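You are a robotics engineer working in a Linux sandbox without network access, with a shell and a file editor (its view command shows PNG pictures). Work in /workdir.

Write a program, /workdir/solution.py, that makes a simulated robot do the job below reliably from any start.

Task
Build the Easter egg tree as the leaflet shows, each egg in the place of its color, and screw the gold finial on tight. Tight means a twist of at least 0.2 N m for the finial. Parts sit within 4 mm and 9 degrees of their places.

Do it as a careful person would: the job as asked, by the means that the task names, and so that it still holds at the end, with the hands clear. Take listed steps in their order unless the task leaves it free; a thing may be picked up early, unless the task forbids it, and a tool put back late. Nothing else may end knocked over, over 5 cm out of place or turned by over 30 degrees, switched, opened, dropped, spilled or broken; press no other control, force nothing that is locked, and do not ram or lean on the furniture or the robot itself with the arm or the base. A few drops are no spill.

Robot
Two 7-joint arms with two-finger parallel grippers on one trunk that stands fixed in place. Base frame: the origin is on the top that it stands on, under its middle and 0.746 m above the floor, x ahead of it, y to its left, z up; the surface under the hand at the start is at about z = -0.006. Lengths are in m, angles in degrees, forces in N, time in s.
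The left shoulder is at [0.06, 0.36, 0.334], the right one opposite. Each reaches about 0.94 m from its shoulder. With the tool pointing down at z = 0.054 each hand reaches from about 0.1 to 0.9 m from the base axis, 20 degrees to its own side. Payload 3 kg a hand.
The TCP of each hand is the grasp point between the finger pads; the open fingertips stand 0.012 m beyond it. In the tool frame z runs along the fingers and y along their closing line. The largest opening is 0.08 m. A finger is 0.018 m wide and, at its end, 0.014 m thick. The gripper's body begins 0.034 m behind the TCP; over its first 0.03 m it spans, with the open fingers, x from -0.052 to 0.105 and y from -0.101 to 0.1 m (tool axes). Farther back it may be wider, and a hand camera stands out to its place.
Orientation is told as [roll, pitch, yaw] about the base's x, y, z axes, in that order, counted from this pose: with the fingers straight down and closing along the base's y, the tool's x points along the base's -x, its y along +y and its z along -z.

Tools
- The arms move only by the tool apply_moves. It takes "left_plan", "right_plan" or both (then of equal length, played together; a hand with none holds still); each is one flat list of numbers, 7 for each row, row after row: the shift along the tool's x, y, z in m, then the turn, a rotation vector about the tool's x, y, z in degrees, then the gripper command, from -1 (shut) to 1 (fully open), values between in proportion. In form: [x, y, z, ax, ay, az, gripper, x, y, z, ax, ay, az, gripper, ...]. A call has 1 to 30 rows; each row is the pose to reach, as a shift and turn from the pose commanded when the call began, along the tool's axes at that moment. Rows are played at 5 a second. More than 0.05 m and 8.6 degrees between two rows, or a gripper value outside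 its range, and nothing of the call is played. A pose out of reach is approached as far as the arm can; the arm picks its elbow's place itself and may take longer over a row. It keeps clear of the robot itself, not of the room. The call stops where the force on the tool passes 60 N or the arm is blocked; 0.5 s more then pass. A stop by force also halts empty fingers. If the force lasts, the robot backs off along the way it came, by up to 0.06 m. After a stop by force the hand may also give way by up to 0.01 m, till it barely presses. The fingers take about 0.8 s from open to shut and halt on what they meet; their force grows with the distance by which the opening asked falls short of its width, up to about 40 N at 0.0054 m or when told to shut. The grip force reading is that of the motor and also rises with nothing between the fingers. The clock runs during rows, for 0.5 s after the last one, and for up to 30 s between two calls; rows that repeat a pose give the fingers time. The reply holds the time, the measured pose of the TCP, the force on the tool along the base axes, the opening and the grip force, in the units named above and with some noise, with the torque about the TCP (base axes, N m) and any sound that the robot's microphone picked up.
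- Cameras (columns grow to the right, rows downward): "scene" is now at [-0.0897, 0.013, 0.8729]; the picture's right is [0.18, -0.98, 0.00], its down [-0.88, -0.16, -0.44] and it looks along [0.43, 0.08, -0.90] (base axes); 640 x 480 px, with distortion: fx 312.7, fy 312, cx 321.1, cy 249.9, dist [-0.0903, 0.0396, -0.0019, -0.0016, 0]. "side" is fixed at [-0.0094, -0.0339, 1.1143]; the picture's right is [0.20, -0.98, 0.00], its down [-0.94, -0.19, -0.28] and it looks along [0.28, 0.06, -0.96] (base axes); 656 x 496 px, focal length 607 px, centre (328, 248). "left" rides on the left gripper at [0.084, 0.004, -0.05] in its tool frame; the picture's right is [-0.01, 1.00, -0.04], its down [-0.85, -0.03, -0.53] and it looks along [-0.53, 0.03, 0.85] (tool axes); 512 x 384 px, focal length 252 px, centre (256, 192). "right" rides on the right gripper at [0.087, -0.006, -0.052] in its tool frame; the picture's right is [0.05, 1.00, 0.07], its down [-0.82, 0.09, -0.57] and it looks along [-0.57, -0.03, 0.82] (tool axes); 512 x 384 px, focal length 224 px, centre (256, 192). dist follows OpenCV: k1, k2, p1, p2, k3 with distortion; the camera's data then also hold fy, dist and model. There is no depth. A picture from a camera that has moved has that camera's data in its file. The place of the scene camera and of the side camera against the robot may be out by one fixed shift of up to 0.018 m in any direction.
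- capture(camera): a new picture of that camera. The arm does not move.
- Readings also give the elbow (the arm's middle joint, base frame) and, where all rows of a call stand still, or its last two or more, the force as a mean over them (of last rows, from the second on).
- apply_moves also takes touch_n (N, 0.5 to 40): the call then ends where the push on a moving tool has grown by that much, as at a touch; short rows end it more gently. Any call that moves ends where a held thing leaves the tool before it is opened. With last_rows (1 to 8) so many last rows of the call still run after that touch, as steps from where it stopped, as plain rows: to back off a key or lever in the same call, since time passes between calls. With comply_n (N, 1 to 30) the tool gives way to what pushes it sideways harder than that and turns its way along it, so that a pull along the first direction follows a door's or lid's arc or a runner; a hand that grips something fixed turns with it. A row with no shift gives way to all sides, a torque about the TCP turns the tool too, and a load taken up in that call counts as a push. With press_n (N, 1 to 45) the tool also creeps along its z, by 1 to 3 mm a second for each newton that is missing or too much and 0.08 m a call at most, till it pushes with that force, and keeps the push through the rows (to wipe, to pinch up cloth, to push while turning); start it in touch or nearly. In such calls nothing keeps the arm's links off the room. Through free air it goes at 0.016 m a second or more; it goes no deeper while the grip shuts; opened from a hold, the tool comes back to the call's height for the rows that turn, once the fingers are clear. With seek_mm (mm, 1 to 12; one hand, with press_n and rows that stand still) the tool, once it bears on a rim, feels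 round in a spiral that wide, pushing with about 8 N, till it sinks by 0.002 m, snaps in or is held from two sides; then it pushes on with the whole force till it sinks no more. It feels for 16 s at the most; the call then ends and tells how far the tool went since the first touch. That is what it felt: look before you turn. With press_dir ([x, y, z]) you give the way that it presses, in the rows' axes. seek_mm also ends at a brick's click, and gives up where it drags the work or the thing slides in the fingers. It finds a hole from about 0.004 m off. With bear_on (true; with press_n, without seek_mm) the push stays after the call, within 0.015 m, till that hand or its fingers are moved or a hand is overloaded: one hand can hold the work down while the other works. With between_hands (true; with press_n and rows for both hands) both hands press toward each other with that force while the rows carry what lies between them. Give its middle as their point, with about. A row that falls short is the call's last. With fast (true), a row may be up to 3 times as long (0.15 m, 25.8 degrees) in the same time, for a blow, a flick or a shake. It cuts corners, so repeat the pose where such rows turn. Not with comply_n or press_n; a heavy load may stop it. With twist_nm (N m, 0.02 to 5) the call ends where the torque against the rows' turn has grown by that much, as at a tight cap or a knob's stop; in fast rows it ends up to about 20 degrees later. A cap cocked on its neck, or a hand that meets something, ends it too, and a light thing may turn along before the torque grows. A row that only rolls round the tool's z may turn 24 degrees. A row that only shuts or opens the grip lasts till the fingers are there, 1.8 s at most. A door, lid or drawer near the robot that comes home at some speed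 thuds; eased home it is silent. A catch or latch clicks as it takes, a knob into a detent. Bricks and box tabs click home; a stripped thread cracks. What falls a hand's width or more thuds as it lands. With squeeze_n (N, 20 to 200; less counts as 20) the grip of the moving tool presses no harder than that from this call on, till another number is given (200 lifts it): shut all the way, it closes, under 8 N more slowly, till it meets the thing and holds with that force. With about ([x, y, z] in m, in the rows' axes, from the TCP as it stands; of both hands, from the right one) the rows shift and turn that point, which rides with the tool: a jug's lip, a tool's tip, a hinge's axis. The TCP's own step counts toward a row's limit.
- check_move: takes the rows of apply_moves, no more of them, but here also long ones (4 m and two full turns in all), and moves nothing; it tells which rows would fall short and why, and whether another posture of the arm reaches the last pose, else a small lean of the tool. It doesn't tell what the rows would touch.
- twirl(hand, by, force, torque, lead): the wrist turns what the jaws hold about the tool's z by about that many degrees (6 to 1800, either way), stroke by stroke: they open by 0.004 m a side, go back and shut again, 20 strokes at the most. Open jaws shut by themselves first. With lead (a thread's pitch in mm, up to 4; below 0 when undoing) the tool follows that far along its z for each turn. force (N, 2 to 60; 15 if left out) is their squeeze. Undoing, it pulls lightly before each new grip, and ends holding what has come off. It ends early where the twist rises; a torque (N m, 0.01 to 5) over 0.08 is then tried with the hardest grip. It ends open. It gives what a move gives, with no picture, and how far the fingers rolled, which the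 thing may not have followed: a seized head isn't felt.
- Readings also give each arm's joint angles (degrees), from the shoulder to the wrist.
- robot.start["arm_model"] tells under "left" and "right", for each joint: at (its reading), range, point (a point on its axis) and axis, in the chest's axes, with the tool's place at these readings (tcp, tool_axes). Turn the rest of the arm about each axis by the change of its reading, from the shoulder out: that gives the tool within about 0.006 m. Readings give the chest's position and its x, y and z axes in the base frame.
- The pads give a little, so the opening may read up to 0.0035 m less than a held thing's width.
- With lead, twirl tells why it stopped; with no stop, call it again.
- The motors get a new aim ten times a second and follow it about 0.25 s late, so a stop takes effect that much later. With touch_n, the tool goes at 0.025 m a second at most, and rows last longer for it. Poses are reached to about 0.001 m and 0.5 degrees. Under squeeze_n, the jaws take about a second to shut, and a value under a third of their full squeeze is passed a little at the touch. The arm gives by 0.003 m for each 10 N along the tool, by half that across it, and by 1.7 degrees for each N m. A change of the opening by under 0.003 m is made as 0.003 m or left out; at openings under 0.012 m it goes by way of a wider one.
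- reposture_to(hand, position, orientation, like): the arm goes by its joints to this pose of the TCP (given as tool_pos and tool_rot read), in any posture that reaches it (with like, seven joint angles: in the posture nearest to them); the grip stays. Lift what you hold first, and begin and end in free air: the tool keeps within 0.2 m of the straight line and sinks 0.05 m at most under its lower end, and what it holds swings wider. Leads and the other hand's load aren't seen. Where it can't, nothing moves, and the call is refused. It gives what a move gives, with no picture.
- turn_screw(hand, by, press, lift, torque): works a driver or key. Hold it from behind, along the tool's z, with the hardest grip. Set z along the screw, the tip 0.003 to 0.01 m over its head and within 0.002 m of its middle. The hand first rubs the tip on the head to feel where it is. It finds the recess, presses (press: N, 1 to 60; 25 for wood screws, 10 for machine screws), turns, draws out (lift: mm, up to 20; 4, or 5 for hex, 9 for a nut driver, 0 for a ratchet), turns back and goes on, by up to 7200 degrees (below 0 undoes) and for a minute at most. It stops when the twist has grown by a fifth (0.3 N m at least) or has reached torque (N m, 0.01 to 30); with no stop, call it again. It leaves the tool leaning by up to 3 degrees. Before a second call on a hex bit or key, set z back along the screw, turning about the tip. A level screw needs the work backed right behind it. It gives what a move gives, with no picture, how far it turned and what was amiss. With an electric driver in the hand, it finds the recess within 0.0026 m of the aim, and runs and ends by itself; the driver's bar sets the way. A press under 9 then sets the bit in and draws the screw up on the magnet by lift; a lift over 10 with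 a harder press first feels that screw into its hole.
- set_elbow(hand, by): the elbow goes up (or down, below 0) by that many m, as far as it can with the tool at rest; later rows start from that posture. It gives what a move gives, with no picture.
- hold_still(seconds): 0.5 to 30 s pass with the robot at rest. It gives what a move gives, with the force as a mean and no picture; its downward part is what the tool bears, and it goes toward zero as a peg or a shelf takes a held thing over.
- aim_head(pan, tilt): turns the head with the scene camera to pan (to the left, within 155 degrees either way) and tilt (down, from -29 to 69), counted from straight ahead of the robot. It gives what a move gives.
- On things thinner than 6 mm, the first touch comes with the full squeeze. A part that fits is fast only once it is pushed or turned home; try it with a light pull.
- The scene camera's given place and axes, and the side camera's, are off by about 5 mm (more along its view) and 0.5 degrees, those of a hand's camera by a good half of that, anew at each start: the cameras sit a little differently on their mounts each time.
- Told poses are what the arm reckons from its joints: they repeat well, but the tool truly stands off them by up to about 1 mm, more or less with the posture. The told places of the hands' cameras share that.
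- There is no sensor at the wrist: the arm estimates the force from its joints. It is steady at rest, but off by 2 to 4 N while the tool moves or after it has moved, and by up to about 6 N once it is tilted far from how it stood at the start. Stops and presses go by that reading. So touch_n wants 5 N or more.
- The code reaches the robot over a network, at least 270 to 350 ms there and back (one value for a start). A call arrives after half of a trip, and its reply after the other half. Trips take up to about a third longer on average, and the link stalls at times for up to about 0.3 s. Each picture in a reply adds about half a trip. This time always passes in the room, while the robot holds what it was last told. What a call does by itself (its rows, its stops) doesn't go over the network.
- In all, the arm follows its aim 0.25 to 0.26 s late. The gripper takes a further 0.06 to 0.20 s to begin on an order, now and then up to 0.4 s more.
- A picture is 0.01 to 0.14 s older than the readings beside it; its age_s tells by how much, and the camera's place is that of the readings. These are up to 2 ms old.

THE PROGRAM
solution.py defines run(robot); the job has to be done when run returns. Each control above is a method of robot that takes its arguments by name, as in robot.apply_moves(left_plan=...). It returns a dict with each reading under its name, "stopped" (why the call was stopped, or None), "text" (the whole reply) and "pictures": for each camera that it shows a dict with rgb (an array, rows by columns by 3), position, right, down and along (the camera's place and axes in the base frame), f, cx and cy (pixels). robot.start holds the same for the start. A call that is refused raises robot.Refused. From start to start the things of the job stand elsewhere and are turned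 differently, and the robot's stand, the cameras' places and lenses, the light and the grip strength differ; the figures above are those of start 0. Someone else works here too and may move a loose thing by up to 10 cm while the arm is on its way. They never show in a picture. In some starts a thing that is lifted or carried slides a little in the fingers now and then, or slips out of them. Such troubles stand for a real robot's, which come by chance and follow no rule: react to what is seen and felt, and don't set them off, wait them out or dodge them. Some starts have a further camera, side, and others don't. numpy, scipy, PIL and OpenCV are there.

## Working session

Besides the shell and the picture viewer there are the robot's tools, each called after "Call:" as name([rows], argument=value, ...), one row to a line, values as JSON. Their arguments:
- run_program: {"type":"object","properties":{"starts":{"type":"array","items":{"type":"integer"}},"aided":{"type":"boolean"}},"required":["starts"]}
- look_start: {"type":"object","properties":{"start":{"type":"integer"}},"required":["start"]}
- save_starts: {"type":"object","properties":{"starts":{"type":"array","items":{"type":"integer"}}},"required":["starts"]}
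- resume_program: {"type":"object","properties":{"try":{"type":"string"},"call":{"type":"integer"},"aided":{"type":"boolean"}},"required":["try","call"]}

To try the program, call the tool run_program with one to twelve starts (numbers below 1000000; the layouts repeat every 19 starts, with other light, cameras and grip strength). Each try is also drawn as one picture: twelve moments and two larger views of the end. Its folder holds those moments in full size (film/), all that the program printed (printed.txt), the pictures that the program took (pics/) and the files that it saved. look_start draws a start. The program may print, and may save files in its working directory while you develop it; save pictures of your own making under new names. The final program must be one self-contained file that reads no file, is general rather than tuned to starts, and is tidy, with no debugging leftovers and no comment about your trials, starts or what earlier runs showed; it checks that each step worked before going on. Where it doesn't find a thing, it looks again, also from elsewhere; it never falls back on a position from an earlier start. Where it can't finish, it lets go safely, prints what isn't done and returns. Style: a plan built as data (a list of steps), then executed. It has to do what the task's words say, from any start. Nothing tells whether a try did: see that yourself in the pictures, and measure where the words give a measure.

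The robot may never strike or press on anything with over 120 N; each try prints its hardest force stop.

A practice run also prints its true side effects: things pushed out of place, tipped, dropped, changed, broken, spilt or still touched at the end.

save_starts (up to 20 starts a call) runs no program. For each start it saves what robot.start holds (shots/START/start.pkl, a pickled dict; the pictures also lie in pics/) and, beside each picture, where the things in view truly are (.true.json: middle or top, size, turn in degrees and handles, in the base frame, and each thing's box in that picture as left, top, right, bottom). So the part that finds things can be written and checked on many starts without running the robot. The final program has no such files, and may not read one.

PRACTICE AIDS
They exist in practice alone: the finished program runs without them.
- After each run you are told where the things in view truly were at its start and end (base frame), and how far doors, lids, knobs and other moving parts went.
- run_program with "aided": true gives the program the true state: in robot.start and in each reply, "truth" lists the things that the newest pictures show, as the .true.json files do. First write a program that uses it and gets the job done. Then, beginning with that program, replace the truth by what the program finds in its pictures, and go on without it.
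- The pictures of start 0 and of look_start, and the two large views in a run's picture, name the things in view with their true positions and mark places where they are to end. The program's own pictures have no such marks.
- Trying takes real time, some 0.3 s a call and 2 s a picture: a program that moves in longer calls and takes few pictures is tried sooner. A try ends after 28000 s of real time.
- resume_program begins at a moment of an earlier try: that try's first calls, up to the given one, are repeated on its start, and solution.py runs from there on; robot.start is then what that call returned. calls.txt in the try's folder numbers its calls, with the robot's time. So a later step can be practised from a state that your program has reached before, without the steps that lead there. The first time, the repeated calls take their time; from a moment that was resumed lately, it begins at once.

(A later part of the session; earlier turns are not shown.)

```bash
cd /workdir && ls && md5sum solution.py dev/solution_v052.py && wc -l src/* && diff -r src dev/src_v052 | head -400
```

```text
dev
log.txt
pics
runs
shots
solution.py
src
start0
view
3c137dd58950d8326054d22d942556f2  solution.py
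f4effc6e6500b8b56539d91b6c35d738  dev/solution_v052.py
   135 src/p0_head.py
   578 src/p1_arm.py
   169 src/p2_picture.py
   160 src/p3_shapes.py
   132 src/p4_fit.py
   285 src/p5_bench.py
   180 src/p6_eyes.py
   527 src/p7_hands.py
   310 src/p8_job.py
  2476 total
diff -r src/p1_arm.py dev/src_v052/p1_arm.py
195c195
<             Box((-0.033, -0.085, -0.115), (0.033, 0.085, -0.072)),
---
>             Box((-0.034, -0.034, -0.11), (0.034, 0.034, -0.08)),
419c419
<             halted = self.reply["stopped"] or rows[:, :6].any() and "out of reach" in self.reply["text"]
---
>             halted = self.reply["stopped"] or "out of reach" in self.reply["text"]
diff -r src/p7_hands.py dev/src_v052/p7_hands.py
443,447c443
<     """Turns a finial that the hand holds on its stud, stroke by stroke.
< 
<     The hand bears down as it turns, so that the mat holds the stand. The other hand stands by round a branch, and grips it
<     only once the stack is clamped: a loose branch would be turned on the post by that.
<     """
---
>     """Turns a finial that the hand holds on its stud, stroke by stroke."""
453c449
<     GIVE = 8 * MM  # of the arm, under a push of about 20 N
---
>     DRAGS = (-0.5, 0.5, 1.5, 2.5)  # degrees by which each branch is set ahead, as tightening drags it round on the stand
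459,466d454
<     def poise(self, lower=0.0):
<         """Aims the hand upright at the finial, or so much lower."""
<         arm = self.arm
<         sunk = np.clip(self.turned * self.LEAD, 0, 7 * MM)
<         poised = Pose(swing(arm.aim.z, -EZ) @ arm.aim.R, (*self.centre[:2], self.height - sunk - lower))
<         if length(poised.p - arm.aim.p) > 0.3 * MM or poised.angle_to(arm.aim) > 0.3:
<             arm.play(densify([arm.aim, poised], 4 * MM)[1:])
< 
470,472c458,461
<         if length(arm.tool.p - arm.aim.p) > 1.2 * MM:
<             arm.aim = arm.tool
<             self.poise()
---
>         sunk = np.clip(self.turned * self.LEAD, 0, 7 * MM)
>         centred = Pose(swing(arm.aim.z, -EZ) @ arm.aim.R, (*self.centre[:2], self.height - sunk))
>         if length(centred.p - arm.aim.p) > 0.3 * MM or centred.angle_to(arm.aim) > 0.3:
>             arm.play([centred])
483c472
<         """Opens the fingers and ends the push. Gives the twist that the fingers bore."""
---
>         """Opens the fingers, and gives the twist that they bore."""
486,488c475
<         idle = self.arm.twist()
<         self.poise()
<         return bearing - idle
---
>         return bearing - self.arm.twist()
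498,500c485,487
<     def tighten(self, slack):
<         """Tells whether the finial has run down its thread and come tight. The other hand stands by at the opening slack."""
<         helper, twists = self.arm.other, [0.0]
---
>     def tighten(self):
>         """Tells whether the finial has run down its thread and come tight. It is spun for as long as it runs freely."""
>         twists = [0.0]
502,506d488
<             free = twists[-1] <= self.FREE
<             if free and not helper.grip:
<                 helper.open_to(slack)
<             elif min(twists[-2:]) > self.FREE and helper.grip:
<                 helper.shut(30)
508,510c490,491
<                 self.grip_again(1, 120 if free else self.PULL)
<                 self.poise(self.GIVE)
<             if free:
---
>                 self.grip_again(1, self.PULL if twists[-1] > self.FREE else 120)
>             if twists[-1] <= self.FREE:
513,517c494,497
<             twist = np.median(twists[-3:])
<             drawn = np.sum(np.array(twists[-self.PULLS - 2:]) > self.FREE)
<             firm = twist > self.TIGHT or min(twists[-6:]) > 0.8 * self.TIGHT
<             if drawn >= self.PULLS and firm or drawn >= self.PULLS / 2 and twist > 0.9 * self.HARDEST:
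<                 print(f"The finial takes {twist:.2f} N m after {self.turned / 360:.1f} turns.")
---
>             drawn = sum(twist > self.FREE for twist in twists[-self.PULLS - 2:]) >= self.PULLS
>             firm = twists[-1] > self.TIGHT or min(twists[-6:]) > 0.8 * self.TIGHT
>             if drawn and firm or twists[-2] > self.FREE and twists[-1] > self.HARDEST:
>                 print(f"The finial takes {twists[-1]:.2f} N m after {self.turned / 360:.1f} turns.")
diff -r src/p8_job.py dev/src_v052/p8_job.py
150c150
<         """Moves away what the growing tree would cover or put out of reach, and stands the finial up while there is room."""
---
>         """Moves away what the growing tree would cover or put out of reach."""
157,158c157
<                 lying = thing.kind == "finial" and not thing.upright and now < Planner.HARD
<                 if lying or later > max(3, now + 1) or shade.gap(thing.pose.p[None] * (1, 1, 0))[0] < 0.04:
---
>                 if later > max(3, now + 1) or shade.gap(thing.pose.p[None] * (1, 1, 0))[0] < 0.04:
189,191c188,190
<             with self.branch_held([branch], self.arms, -self.askew(step.on)) as way:
<                 way.arm.feel(way.arm.aim.turned_about(branch.pose.p, turn(EZ, -self.askew(step.on))), touch=8)
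<             if not self.confirm(step.on, [self.eyes.capture(way.arm)]):
---
>             with self.branch_held([branch], self.arms, -self.askew(step.on)) as arm:
>                 arm.feel(arm.aim.turned_about(branch.pose.p, turn(EZ, -self.askew(step.on))), touch=8)
>             if not self.confirm(step.on, [self.eyes.capture(arm)]):
217c216
<             with self.tree_held(way.arm.other) as holding:
---
>             with self.tree_held(way.arm.other):
219c218
<                 step.done = screwing.tighten(holding.opening)
---
>                 step.done = screwing.tighten()
236,237c235,236
<             with self.branch_held([thing for thing in self.bench.having("built") if thing.kind == "branch"][:2], [arm]) as way:
<                 yield way
---
>             with self.branch_held([thing for thing in self.bench.having("built") if thing.kind == "branch"][:2], [arm]):
>                 yield
243c242
<         """Grips whichever of these branches on the tree is easiest to get at, with room to turn it by yaw. Gives the Way."""
---
>         """Grips whichever of these branches on the tree is easiest to get at, with room to turn it by yaw. Gives the arm."""
260c259
<             yield way
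---
>             yield arm
287c286
<         yaw, top = drawn - 90, Kit.COLLAR + tier * Kit.PITCH + Kit.BAR
---
>         yaw, top = drawn - 90 + Screwing.DRAGS[tier], Kit.COLLAR + tier * Kit.PITCH + Kit.BAR
```

```bash
cd /workdir && cat dev/build.sh && ls dev && nproc
```

```text
#!/bin/sh
cd /workdir
join() { for f in "$@"; do cat $f; done; }
python - "$@" <<'P'
import glob,sys,re
text='\n\n\n'.join(open(f).read().strip('\n') for f in sorted(glob.glob('src/p*.py')))+'\n'
if len(sys.argv)>1:
    text+=open('dev/spy.py').read()+open('dev/debug.py').read()
    if len(sys.argv)>2: text=text.replace('RESUME=None','RESUME=%r'%('/workdir/'+sys.argv[2]))
open('solution.py','w').write(text); compile(text,'solution.py','exec'); print(len(text.split('\n')),'lines')
P
a4.py
a6.py
a7.py
a8.py
a9.py
b1.py
b2.py
b3.py
b4.py
b5.py
base0.py
build.sh
cal0.pkl
cal0.py
chk.py
collect.py
debug.py
dims.py
dur.py
e_tmp.py
ed.py
exp1.py
exp10.py
exp11.py
exp2.py
exp3.py
exp4.py
exp5.py
exp6.py
exp7.py
exp8.py
exp9.py
explib.py
f2.py
fake.py
g2.py
g3.py
grain.py
ih.py
k1.py
k2.py
k3.py
k4.py
lg.sh
mc.py
mc2.py
meas.py
mont.py
mv.py
o.py
o2.py
o3.py
o4.py
o5.py
o6.py
o7.py
off.py
pr.py
pr2.py
q1.py
q2.py
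reach.py
solution_v052.py
spy.py
src_v052
st.py
sum.sh
t1.py
t2.py
t3.py
t4.py
t5.py
t6.py
t7.py
tw.sh
util.py
v.py
x.sh
2
```

```bash
cd /workdir && cp dev/solution_v052.py solution.py && cat src/p0_head.py src/p8_job.py
```

```text
"""Builds the Easter egg tree that the leaflet shows."""
import functools
import heapq
import itertools
from contextlib import contextmanager
from dataclasses import dataclass, field

import cv2
import numpy as np
from scipy.interpolate import CubicSpline
from scipy.optimize import least_squares, linear_sum_assignment
from scipy.sparse.csgraph import dijkstra
from scipy.spatial.distance import cdist
from scipy.spatial.transform import Rotation

MM = 0.001
EX, EY, EZ = np.eye(3)
SIDES = ("left", "right")


class Trouble(Exception):
    """A step did not work as it was meant to."""


# ---------------------------------------------------------------- geometry

def unit(v):
    return np.asarray(v, float) / (length(v)[..., None] + 1e-12)


def length(v):
    return np.sqrt(np.einsum("...i,...i->...", v, v))


def turn(axis, degrees):
    return Rotation.from_rotvec(unit(axis) * np.radians(degrees)).as_matrix()


def rotvec(matrix):
    return Rotation.from_matrix(matrix).as_rotvec()


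def angle_between(a, b):
    return float(np.degrees(np.arccos(np.clip(unit(a) @ unit(b), -1, 1))))


def swing(a, b):
    """The smallest rotation that takes direction a to direction b."""
    axis = np.cross(a, b)
    if length(axis) < 1e-9:
        axis = np.cross(a, EX if abs(unit(a)[0]) < 0.9 else EY)
    return turn(axis, angle_between(a, b))


def heading(v):
    return float(np.degrees(np.arctan2(v[1], v[0])))


def level(degrees):
    """The horizontal direction with this heading."""
    return turn(EZ, degrees)[:, 0]


def wrap(degrees, period=360.0):
    return (degrees + period / 2) % period - period / 2


class Pose:
    """A rigid placement: the axes as the columns of R, and the origin p."""

    def __init__(self, R=None, p=(0, 0, 0)):
        self.R = np.eye(3) if R is None else np.asarray(R, float)
        self.p = np.array(p, float)

    def __matmul__(self, other):
        return Pose(self.R @ other.R, self.R @ other.p + self.p)

    def __call__(self, points):
        return np.asarray(points, float) @ self.R.T + self.p

    def local(self, points):
        return (np.asarray(points, float) - self.p) @ self.R

    def shifted(self, by):
        return Pose(self.R, self.p + by)

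    def nudged(self, six):
        """Shifted and turned along its own axes (m, then radians)."""
        return self @ Pose(Rotation.from_rotvec(six[3:6]).as_matrix(), six[:3])

    def turned_about(self, point, rotation):
        return Pose(rotation @ self.R, point + rotation @ (self.p - point))

    def angle_to(self, other):
        return float(np.degrees(length(rotvec(self.R.T @ other.R))))

    def toward(self, other, share):
        step = self.inv @ other
        return self.nudged(np.r_[step.p, rotvec(step.R)] * share)

    @property
    def inv(self):
        return Pose(self.R.T, -self.R.T @ self.p)

    @property
    def x(self):
        return self.R[:, 0]

    @property
    def y(self):
        return self.R[:, 1]

    @property
    def z(self):
        return self.R[:, 2]


DOWN = np.diag([-1.0, 1.0, -1.0])


def tool_axes(yaw, tilt=0.0):
    """Fingers down, the camera looking along yaw; a positive tilt raises the camera."""
    return turn(EZ, yaw) @ turn(EY, tilt) @ DOWN


def told_tool(reply, side):
    angles = reply[side + "_tool_rot"]
    return Pose(Rotation.from_euler("xyz", angles, degrees=True).as_matrix() @ DOWN, reply[side + "_tool_pos"])


def told_camera(data):
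    axes = np.stack([data["right"], data["down"], data["along"]], 1)
    return Pose(Rotation.from_matrix(axes).as_matrix(), data["position"])



# ---------------------------------------------------------------- building the tree

@dataclass(eq=False)
class Step:
    """One entry of the plan: the action, the parts that would do, and their seat on the stand or on an earlier step's part."""
    text: str
    action: object
    parts: list = field(default_factory=list)
    seat: Pose = None
    on: "Step" = None
    vital: bool = False  # whether the later steps depend on it
    thing: Thing = None
    done: bool = False


class Builder:
    TRIES = 12
    SQUARE = 2.2  # degrees within which a branch counts as straight

    def __init__(self, robot):
        self.robot = robot
        self.arms = [Arm(robot, side) for side in SIDES]
        self.arms[0].other, self.arms[1].other = self.arms[::-1]
        self.eyes = Eyes(robot, self.arms)
        self.bench = self.finder = self.planner = self.handler = None
        self.plan = []

    def prepare(self):
        """Surveys the bench, reads the leaflet and draws up the plan."""
        pictures = self.eyes.survey()
        self.bench, self.finder = self.eyes.bench, self.eyes.finder
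        self.plan = make_plan(self.bench.kit, self.eyes.read_leaflet(pictures))
        self.bench.things = list(dict.fromkeys(thing for step in self.plan for thing in step.parts))
        self.finder.find_lost(pictures)
        self.eyes.search()
        self.planner = Planner(self.bench, self.arms)
        self.handler = Handler(self.eyes, self.planner)

    def carry_out(self):
        for k, step in enumerate(self.plan):
            if all(earlier.done for earlier in self.plan[:k] if earlier.vital):
                self.attempt(step)

    def attempt(self, step):
        """Carries out a step. After a trouble it looks anew at how things stand, and tries again."""
        for tried in range(self.TRIES):
            try:
                self.handler.get_clear()
                pictures = self.measure_tree() if tried else []
                missing = step.thing and step.thing.state == "lost" and step.action is not Builder.screw_on
                if not (missing and self.sits(step, pictures)):
                    self.eyes.search()
                    step.action(self, step)
                step.done = True
            except Exception as trouble:
                print(f"To {step.text}: {trouble}.")
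                self.handler.blame()
            if step.done:
                break
        return step.done

    def finish(self):
        """Lets go, brings the hands clear and tells what is not done."""
        chores = [self.handler.get_clear, self.handler.give_up] if self.handler else []
        for chore in chores + [arm.park for arm in self.arms]:
            try:
                chore()
            except Exception as trouble:
                print(f"To come clear: {trouble}.")
        undone = [step.text for step in self.plan if not step.done] if self.plan else ["build the tree"]
        print("Not done: " + "; ".join(undone) if undone else "The tree is built and its finial is tight.")

    # -- where things belong, and whether they are there

    def place(self, step):
        """Where a step's part belongs, as the tree stands now."""
        place = self.bench.stand.pose @ step.seat
        if step.on and step.on.thing.kind == "branch":
            branch = step.on.thing
            pegs = branch.pose([branch.shape.peg, branch.shape.peg * (-1, 1, 1)])
            place.p = min(pegs, key=lambda peg: length(peg - place.p)) + step.parts[0].shape.foot * EZ
        return place

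    def askew(self, step):
        """By how many degrees a step's branch is turned from its place."""
        return wrap(heading(step.thing.pose.x) - heading(self.place(step).x), 180)

    def sight_post(self, pictures):
        """Corrects the tree's place by the stand, or by the top bead once the post is hidden."""
        stand = self.bench.stand
        beads = sorted((thing for thing in self.bench.having("built") if thing.kind == "bead"), key=lambda bead: -bead.pose.p[2])
        for mark in [beads[0], stand] if len(beads) == len(Kit.PEG_RADII) else [stand, *beads]:
            found = self.finder.fit(mark, pictures, leeway((2, 2, 0.6), 0))
            if found.support > Finder.SURE:
                return self.bench.move_tree(found.pose.p - mark.pose.p)
        raise Trouble("the tree is not where it was")

    def sight_branch(self, branch, pictures, degrees=1.5):
        found = self.finder.fit(branch, pictures, leeway((1.2, 1.2, 0.8), (0.4, 0.4, degrees)))
        if found.support > Finder.SURE:
            branch.pose = found.pose
        return found.support > Finder.SURE

    def measure_tree(self):
        """Looks at the tree from several sides, and measures where it stands and how it is turned. Gives the pictures."""
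        stand, arm = self.bench.stand, min(self.arms, key=lambda arm: arm.parked)
        pictures = self.eyes.round_tree(arm, 0.11, 0.27, 50, (90, 40, -20))
        for ring in range(7):
            found = max((self.finder.fit(stand, pictures, leeway((6, 6, 0.5), 0), stand.pose.shifted(shift))
                         for shift in circle(6 * ring + 1) * ring * 0.018), key=Fit.evidence)
            if found.support > Finder.SURE + 0.1:
                self.bench.move_tree(found.pose.p - stand.pose.p)
                break
        branches = [thing for thing in self.bench.having("built") if thing.kind == "branch"]
        if branches:
            lowest = branches[0]
            found = max((self.finder.fit(lowest, pictures, leeway(1, (0.3, 0.3, 3)), lowest.pose @ Pose(turn(EZ, yaw)))
                         for yaw in range(-48, 49, 8)), key=Fit.evidence)
            yaw = wrap(heading(found.pose.x) - heading(lowest.pose.x))
            if found.support > Finder.SURE:
                self.bench.move_tree(yaw=yaw)
        for branch in branches:
            self.sight_branch(branch, pictures, 4)
        return pictures

    def sits(self, step, pictures):
        """Whether the pictures show a step's part in its place; None if they do not show enough of that place."""
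        thing, place = step.thing, self.place(step)
        degrees, yaws = ((1.5, 1.5, 3), range(-30, 31, 5)) if thing.kind == "branch" else ((2, 2, 0), [0])
        found = max((self.finder.fit(thing, pictures, leeway((1.5, 1.5, 2), degrees), place @ Pose(turn(EZ, yaw)))
                     for yaw in yaws), key=Fit.evidence)
        if found.count < 25:
            return None
        if found.support < Finder.SURE or length(found.pose.p - place.p) > 3.5 * MM or angle_between(found.pose.z, place.z) > 8:
            return False
        yaw = wrap(heading(found.pose.x) - heading(place.x))
        thing.pose, thing.state = place @ Pose(turn(EZ, yaw)), "built"
        return True

    def confirm(self, step, pictures=()):
        """Whether a step's part is in its place, by these pictures or else by more. If not, the part is lost."""
        if not (self.sits(step, pictures) or self.sits(step, self.measure_tree())):
            step.thing.state = "lost"
        return step.thing.state == "built"

    # -- the actions

    def clear_ground(self, _):
        """Moves away what the growing tree would cover or put out of reach, and stands the finial up while there is room."""
        stand = self.bench.stand.pose
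        tree = np.vstack([placed(stand @ step.seat, step.parts[0].shape.balls) for step in self.plan if step.seat])
        shade = Obstacles(balls=[tree * (1, 1, 0, 1)])
        for thing in self.bench.things:
            if thing.kind != "branch" and thing.state == "loose":
                now, later = ((Planner(self.bench, self.arms, balls).to_take(thing) or (99,))[0] for balls in (NO_BALLS, tree))
                lying = thing.kind == "finial" and not thing.upright and now < Planner.HARD
                if lying or later > max(3, now + 1) or shade.gap(thing.pose.p[None] * (1, 1, 0))[0] < 0.04:
                    self.handler.set_aside(thing)

    def mount(self, step, goal, sight, slack):
        self.handler.fetch(step.parts, goal)
        step.thing = self.handler.thing
        return self.handler.lower(goal, sight, slack, tries=7)

    def leave(self, step, way):
        self.handler.let_go(way, "lost")
        step.thing.pose, step.thing.state = self.place(step), "built"
        if not self.confirm(step, [self.eyes.capture(way.arm)]):
            raise Trouble(f"the {step.thing.name} is not seen in its place")

    def over_post(self, step, height):
        """A Goal on the post at this height, and a sight for it."""
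        def sight(pictures):
            self.sight_post(pictures)
            return self.bench.stand.pose @ seat

        seat = Pose(step.seat.R, height * EZ)
        rise = self.bench.kit.stand.top + step.parts[0].shape.foot + 5 * MM - height
        return Goal(self.bench.stand.pose @ seat, rise, on_tree=True), sight

    def thread_branch(self, step):
        self.leave(step, self.mount(step, *self.over_post(step, step.seat.p[2]), slack=4 * MM))

    def straighten(self, step):
        """Turns a branch back that has swung on the post as it was let go."""
        branch = step.on.thing
        if abs(self.askew(step.on)) > self.SQUARE:
            with self.branch_held([branch], self.arms, -self.askew(step.on)) as way:
                way.arm.feel(way.arm.aim.turned_about(branch.pose.p, turn(EZ, -self.askew(step.on))), touch=8)
            if not self.confirm(step.on, [self.eyes.capture(way.arm)]):
                step.on.done = False
                self.attempt(step.on)
            if abs(self.askew(step.on)) > self.SQUARE:
                raise Trouble(f"the {branch.name} is still askew")

    def thread_bead(self, step):
        """The bead is led down the post as far as the hand's palm allows, and slides the rest."""
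        height = max(step.seat.p[2], self.bench.kit.stand.top - 28 * MM)
        self.leave(step, self.mount(step, *self.over_post(step, height), slack=5 * MM))

    def set_egg(self, step):
        def sight(pictures):
            if not self.sight_branch(step.on.thing, pictures):
                self.sight_post(pictures)
            return self.place(step)

        goal = Goal(self.place(step), Kit.PEG * self.bench.kit.mm + 4 * MM, on_tree=True)
        self.leave(step, self.mount(step, goal, sight, slack=3 * MM))

    def screw_on(self, step):
        """A finial that does not come tight as it should is taken off again, to be started anew."""
        goal, sight = self.over_post(step, step.seat.p[2] + 6 * self.bench.kit.mm)
        way = self.mount(step, goal, sight, slack=3 * MM)
        screwing, staying_on = Screwing(way.arm, step.thing.pose.p), False
        try:
            with self.tree_held(way.arm.other) as holding:
                staying_on = True
                step.done = screwing.tighten(holding.opening)
                if not step.done:
                    screwing.undo()
                    staying_on = False
                    raise Trouble("the finial does not run down its thread")
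        finally:
            if staying_on:
                step.thing.pose = self.place(step)
                self.handler.let_go(way, "built" if step.done else "lost")
        self.measure_tree()

    @contextmanager
    def tree_held(self, arm):
        """Holds the tree by the end of a low branch, so that it does not turn with the finial."""
        turner, load = arm.other, arm.other.load
        turner.staying, turner.load = True, np.vstack([ball_ring(0.085, z, 0.032, 18) for z in (-0.062, -0.12)])
        try:
            with self.branch_held([thing for thing in self.bench.having("built") if thing.kind == "branch"][:2], [arm]) as way:
                yield way
        finally:
            turner.staying, turner.load = False, load

    @contextmanager
    def branch_held(self, branches, arms, yaw=0.0):
        """Grips whichever of these branches on the tree is easiest to get at, with room to turn it by yaw. Gives the Way."""
        ways = [(*found, branch) for branch in branches if (found := self.planner.to_take(branch, arms=arms, yaw=yaw))]
        if not ways:
            raise Trouble("no free hand can reach the branch to hold it")
        _, way, branch = min(ways, key=lambda entry: entry[0])
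        arm, before, self.handler.way = way.arm, branch.pose, way
        arm.open_to(way.opening)
        arm.travel(way.posture)
        self.sight_branch(branch, [self.eyes.capture(arm)], 2)
        start, near, grip = (branch.pose @ before.inv @ pose for pose in way.path)
        try:
            if arm.feel(near, touch=8) or arm.feel(grip, touch=8):
                raise Trouble(f"the hand met something on its way to the {branch.name}")
            arm.trim(grip)
            arm.shut(30)
            if abs(arm.width - way.width) > 5 * MM:
                raise Trouble(f"the fingers did not close on the {branch.name}")
            yield way
            start, near = (arm.aim @ grip.inv @ pose for pose in (start, near))
        finally:
            arm.open_to(way.opening)
            arm.move(near, start, step=0.014)

    def inspect(self, _):
        """A last look at every part; an egg that is not in its place is set again."""
        pictures = self.measure_tree()
        for step in self.plan:
            if step.action is Builder.straighten:
                step.done = abs(self.askew(step.on)) < 9
            elif step.done and step.thing and self.sits(step, pictures) is False and not self.confirm(step):
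                step.done = False
                if step.action is Builder.set_egg:
                    self.attempt(step)


def make_plan(kit, layout):
    """The steps in the leaflet's order. The layout gives each branch's heading on the sheet and its eggs' colours."""
    def seat(height, yaw=0.0, out=0.0):
        return Pose(turn(EZ, yaw), (height * EZ + out * level(yaw)) * kit.mm)

    beads = [Thing("bead", kit.bead, WOOD) for _ in layout]
    eggs = [Thing(colour_name(colour) + " egg", kit.egg, colour) for _, colours in layout for colour in colours]
    frame, trimming = [], []
    for tier, (size, shape, (drawn, colours)) in enumerate(zip(("longest", "long", "short", "shortest"), kit.branches, layout)):
        yaw, top = drawn - 90, Kit.COLLAR + tier * Kit.PITCH + Kit.BAR
        branch = Step(f"thread on the {size} branch", Builder.thread_branch, [Thing(size + " branch", shape, WHITE)],
                      seat(top - Kit.BAR / 2, yaw), vital=True)
        bead = Step(f"thread a bead on the {size} branch", Builder.thread_bead, beads,
                    seat(top + kit.bead.foot / kit.mm), vital=True)
        frame += [branch, Step(f"straighten the {size} branch", Builder.straighten, on=branch), bead]
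        for end, colour in zip((0, 180), colours):
            trimming.append(Step(f"set the {colour_name(colour)} egg on the {size} branch", Builder.set_egg,
                                 [egg for egg in eggs if hue_gap(egg.colour, colour) < 20],
                                 seat(top + kit.egg.foot / kit.mm, yaw + end, Kit.PEG_RADII[tier]), on=branch))
    finial = Step("screw the finial on tight", Builder.screw_on, [Thing("finial", kit.finial, GOLD)],
                  seat(Kit.COLLAR + len(layout) * Kit.PITCH + kit.finial.foot / kit.mm), vital=True)
    return [Step("clear the ground round the stand", Builder.clear_ground), *frame, finial, *trimming,
            Step("look the tree over", Builder.inspect)]


def run(robot):
    builder = Builder(robot)
    try:
        builder.prepare()
        builder.carry_out()
    except Exception as trouble:
        print(f"Cannot go on: {trouble}.")
    builder.finish()
```

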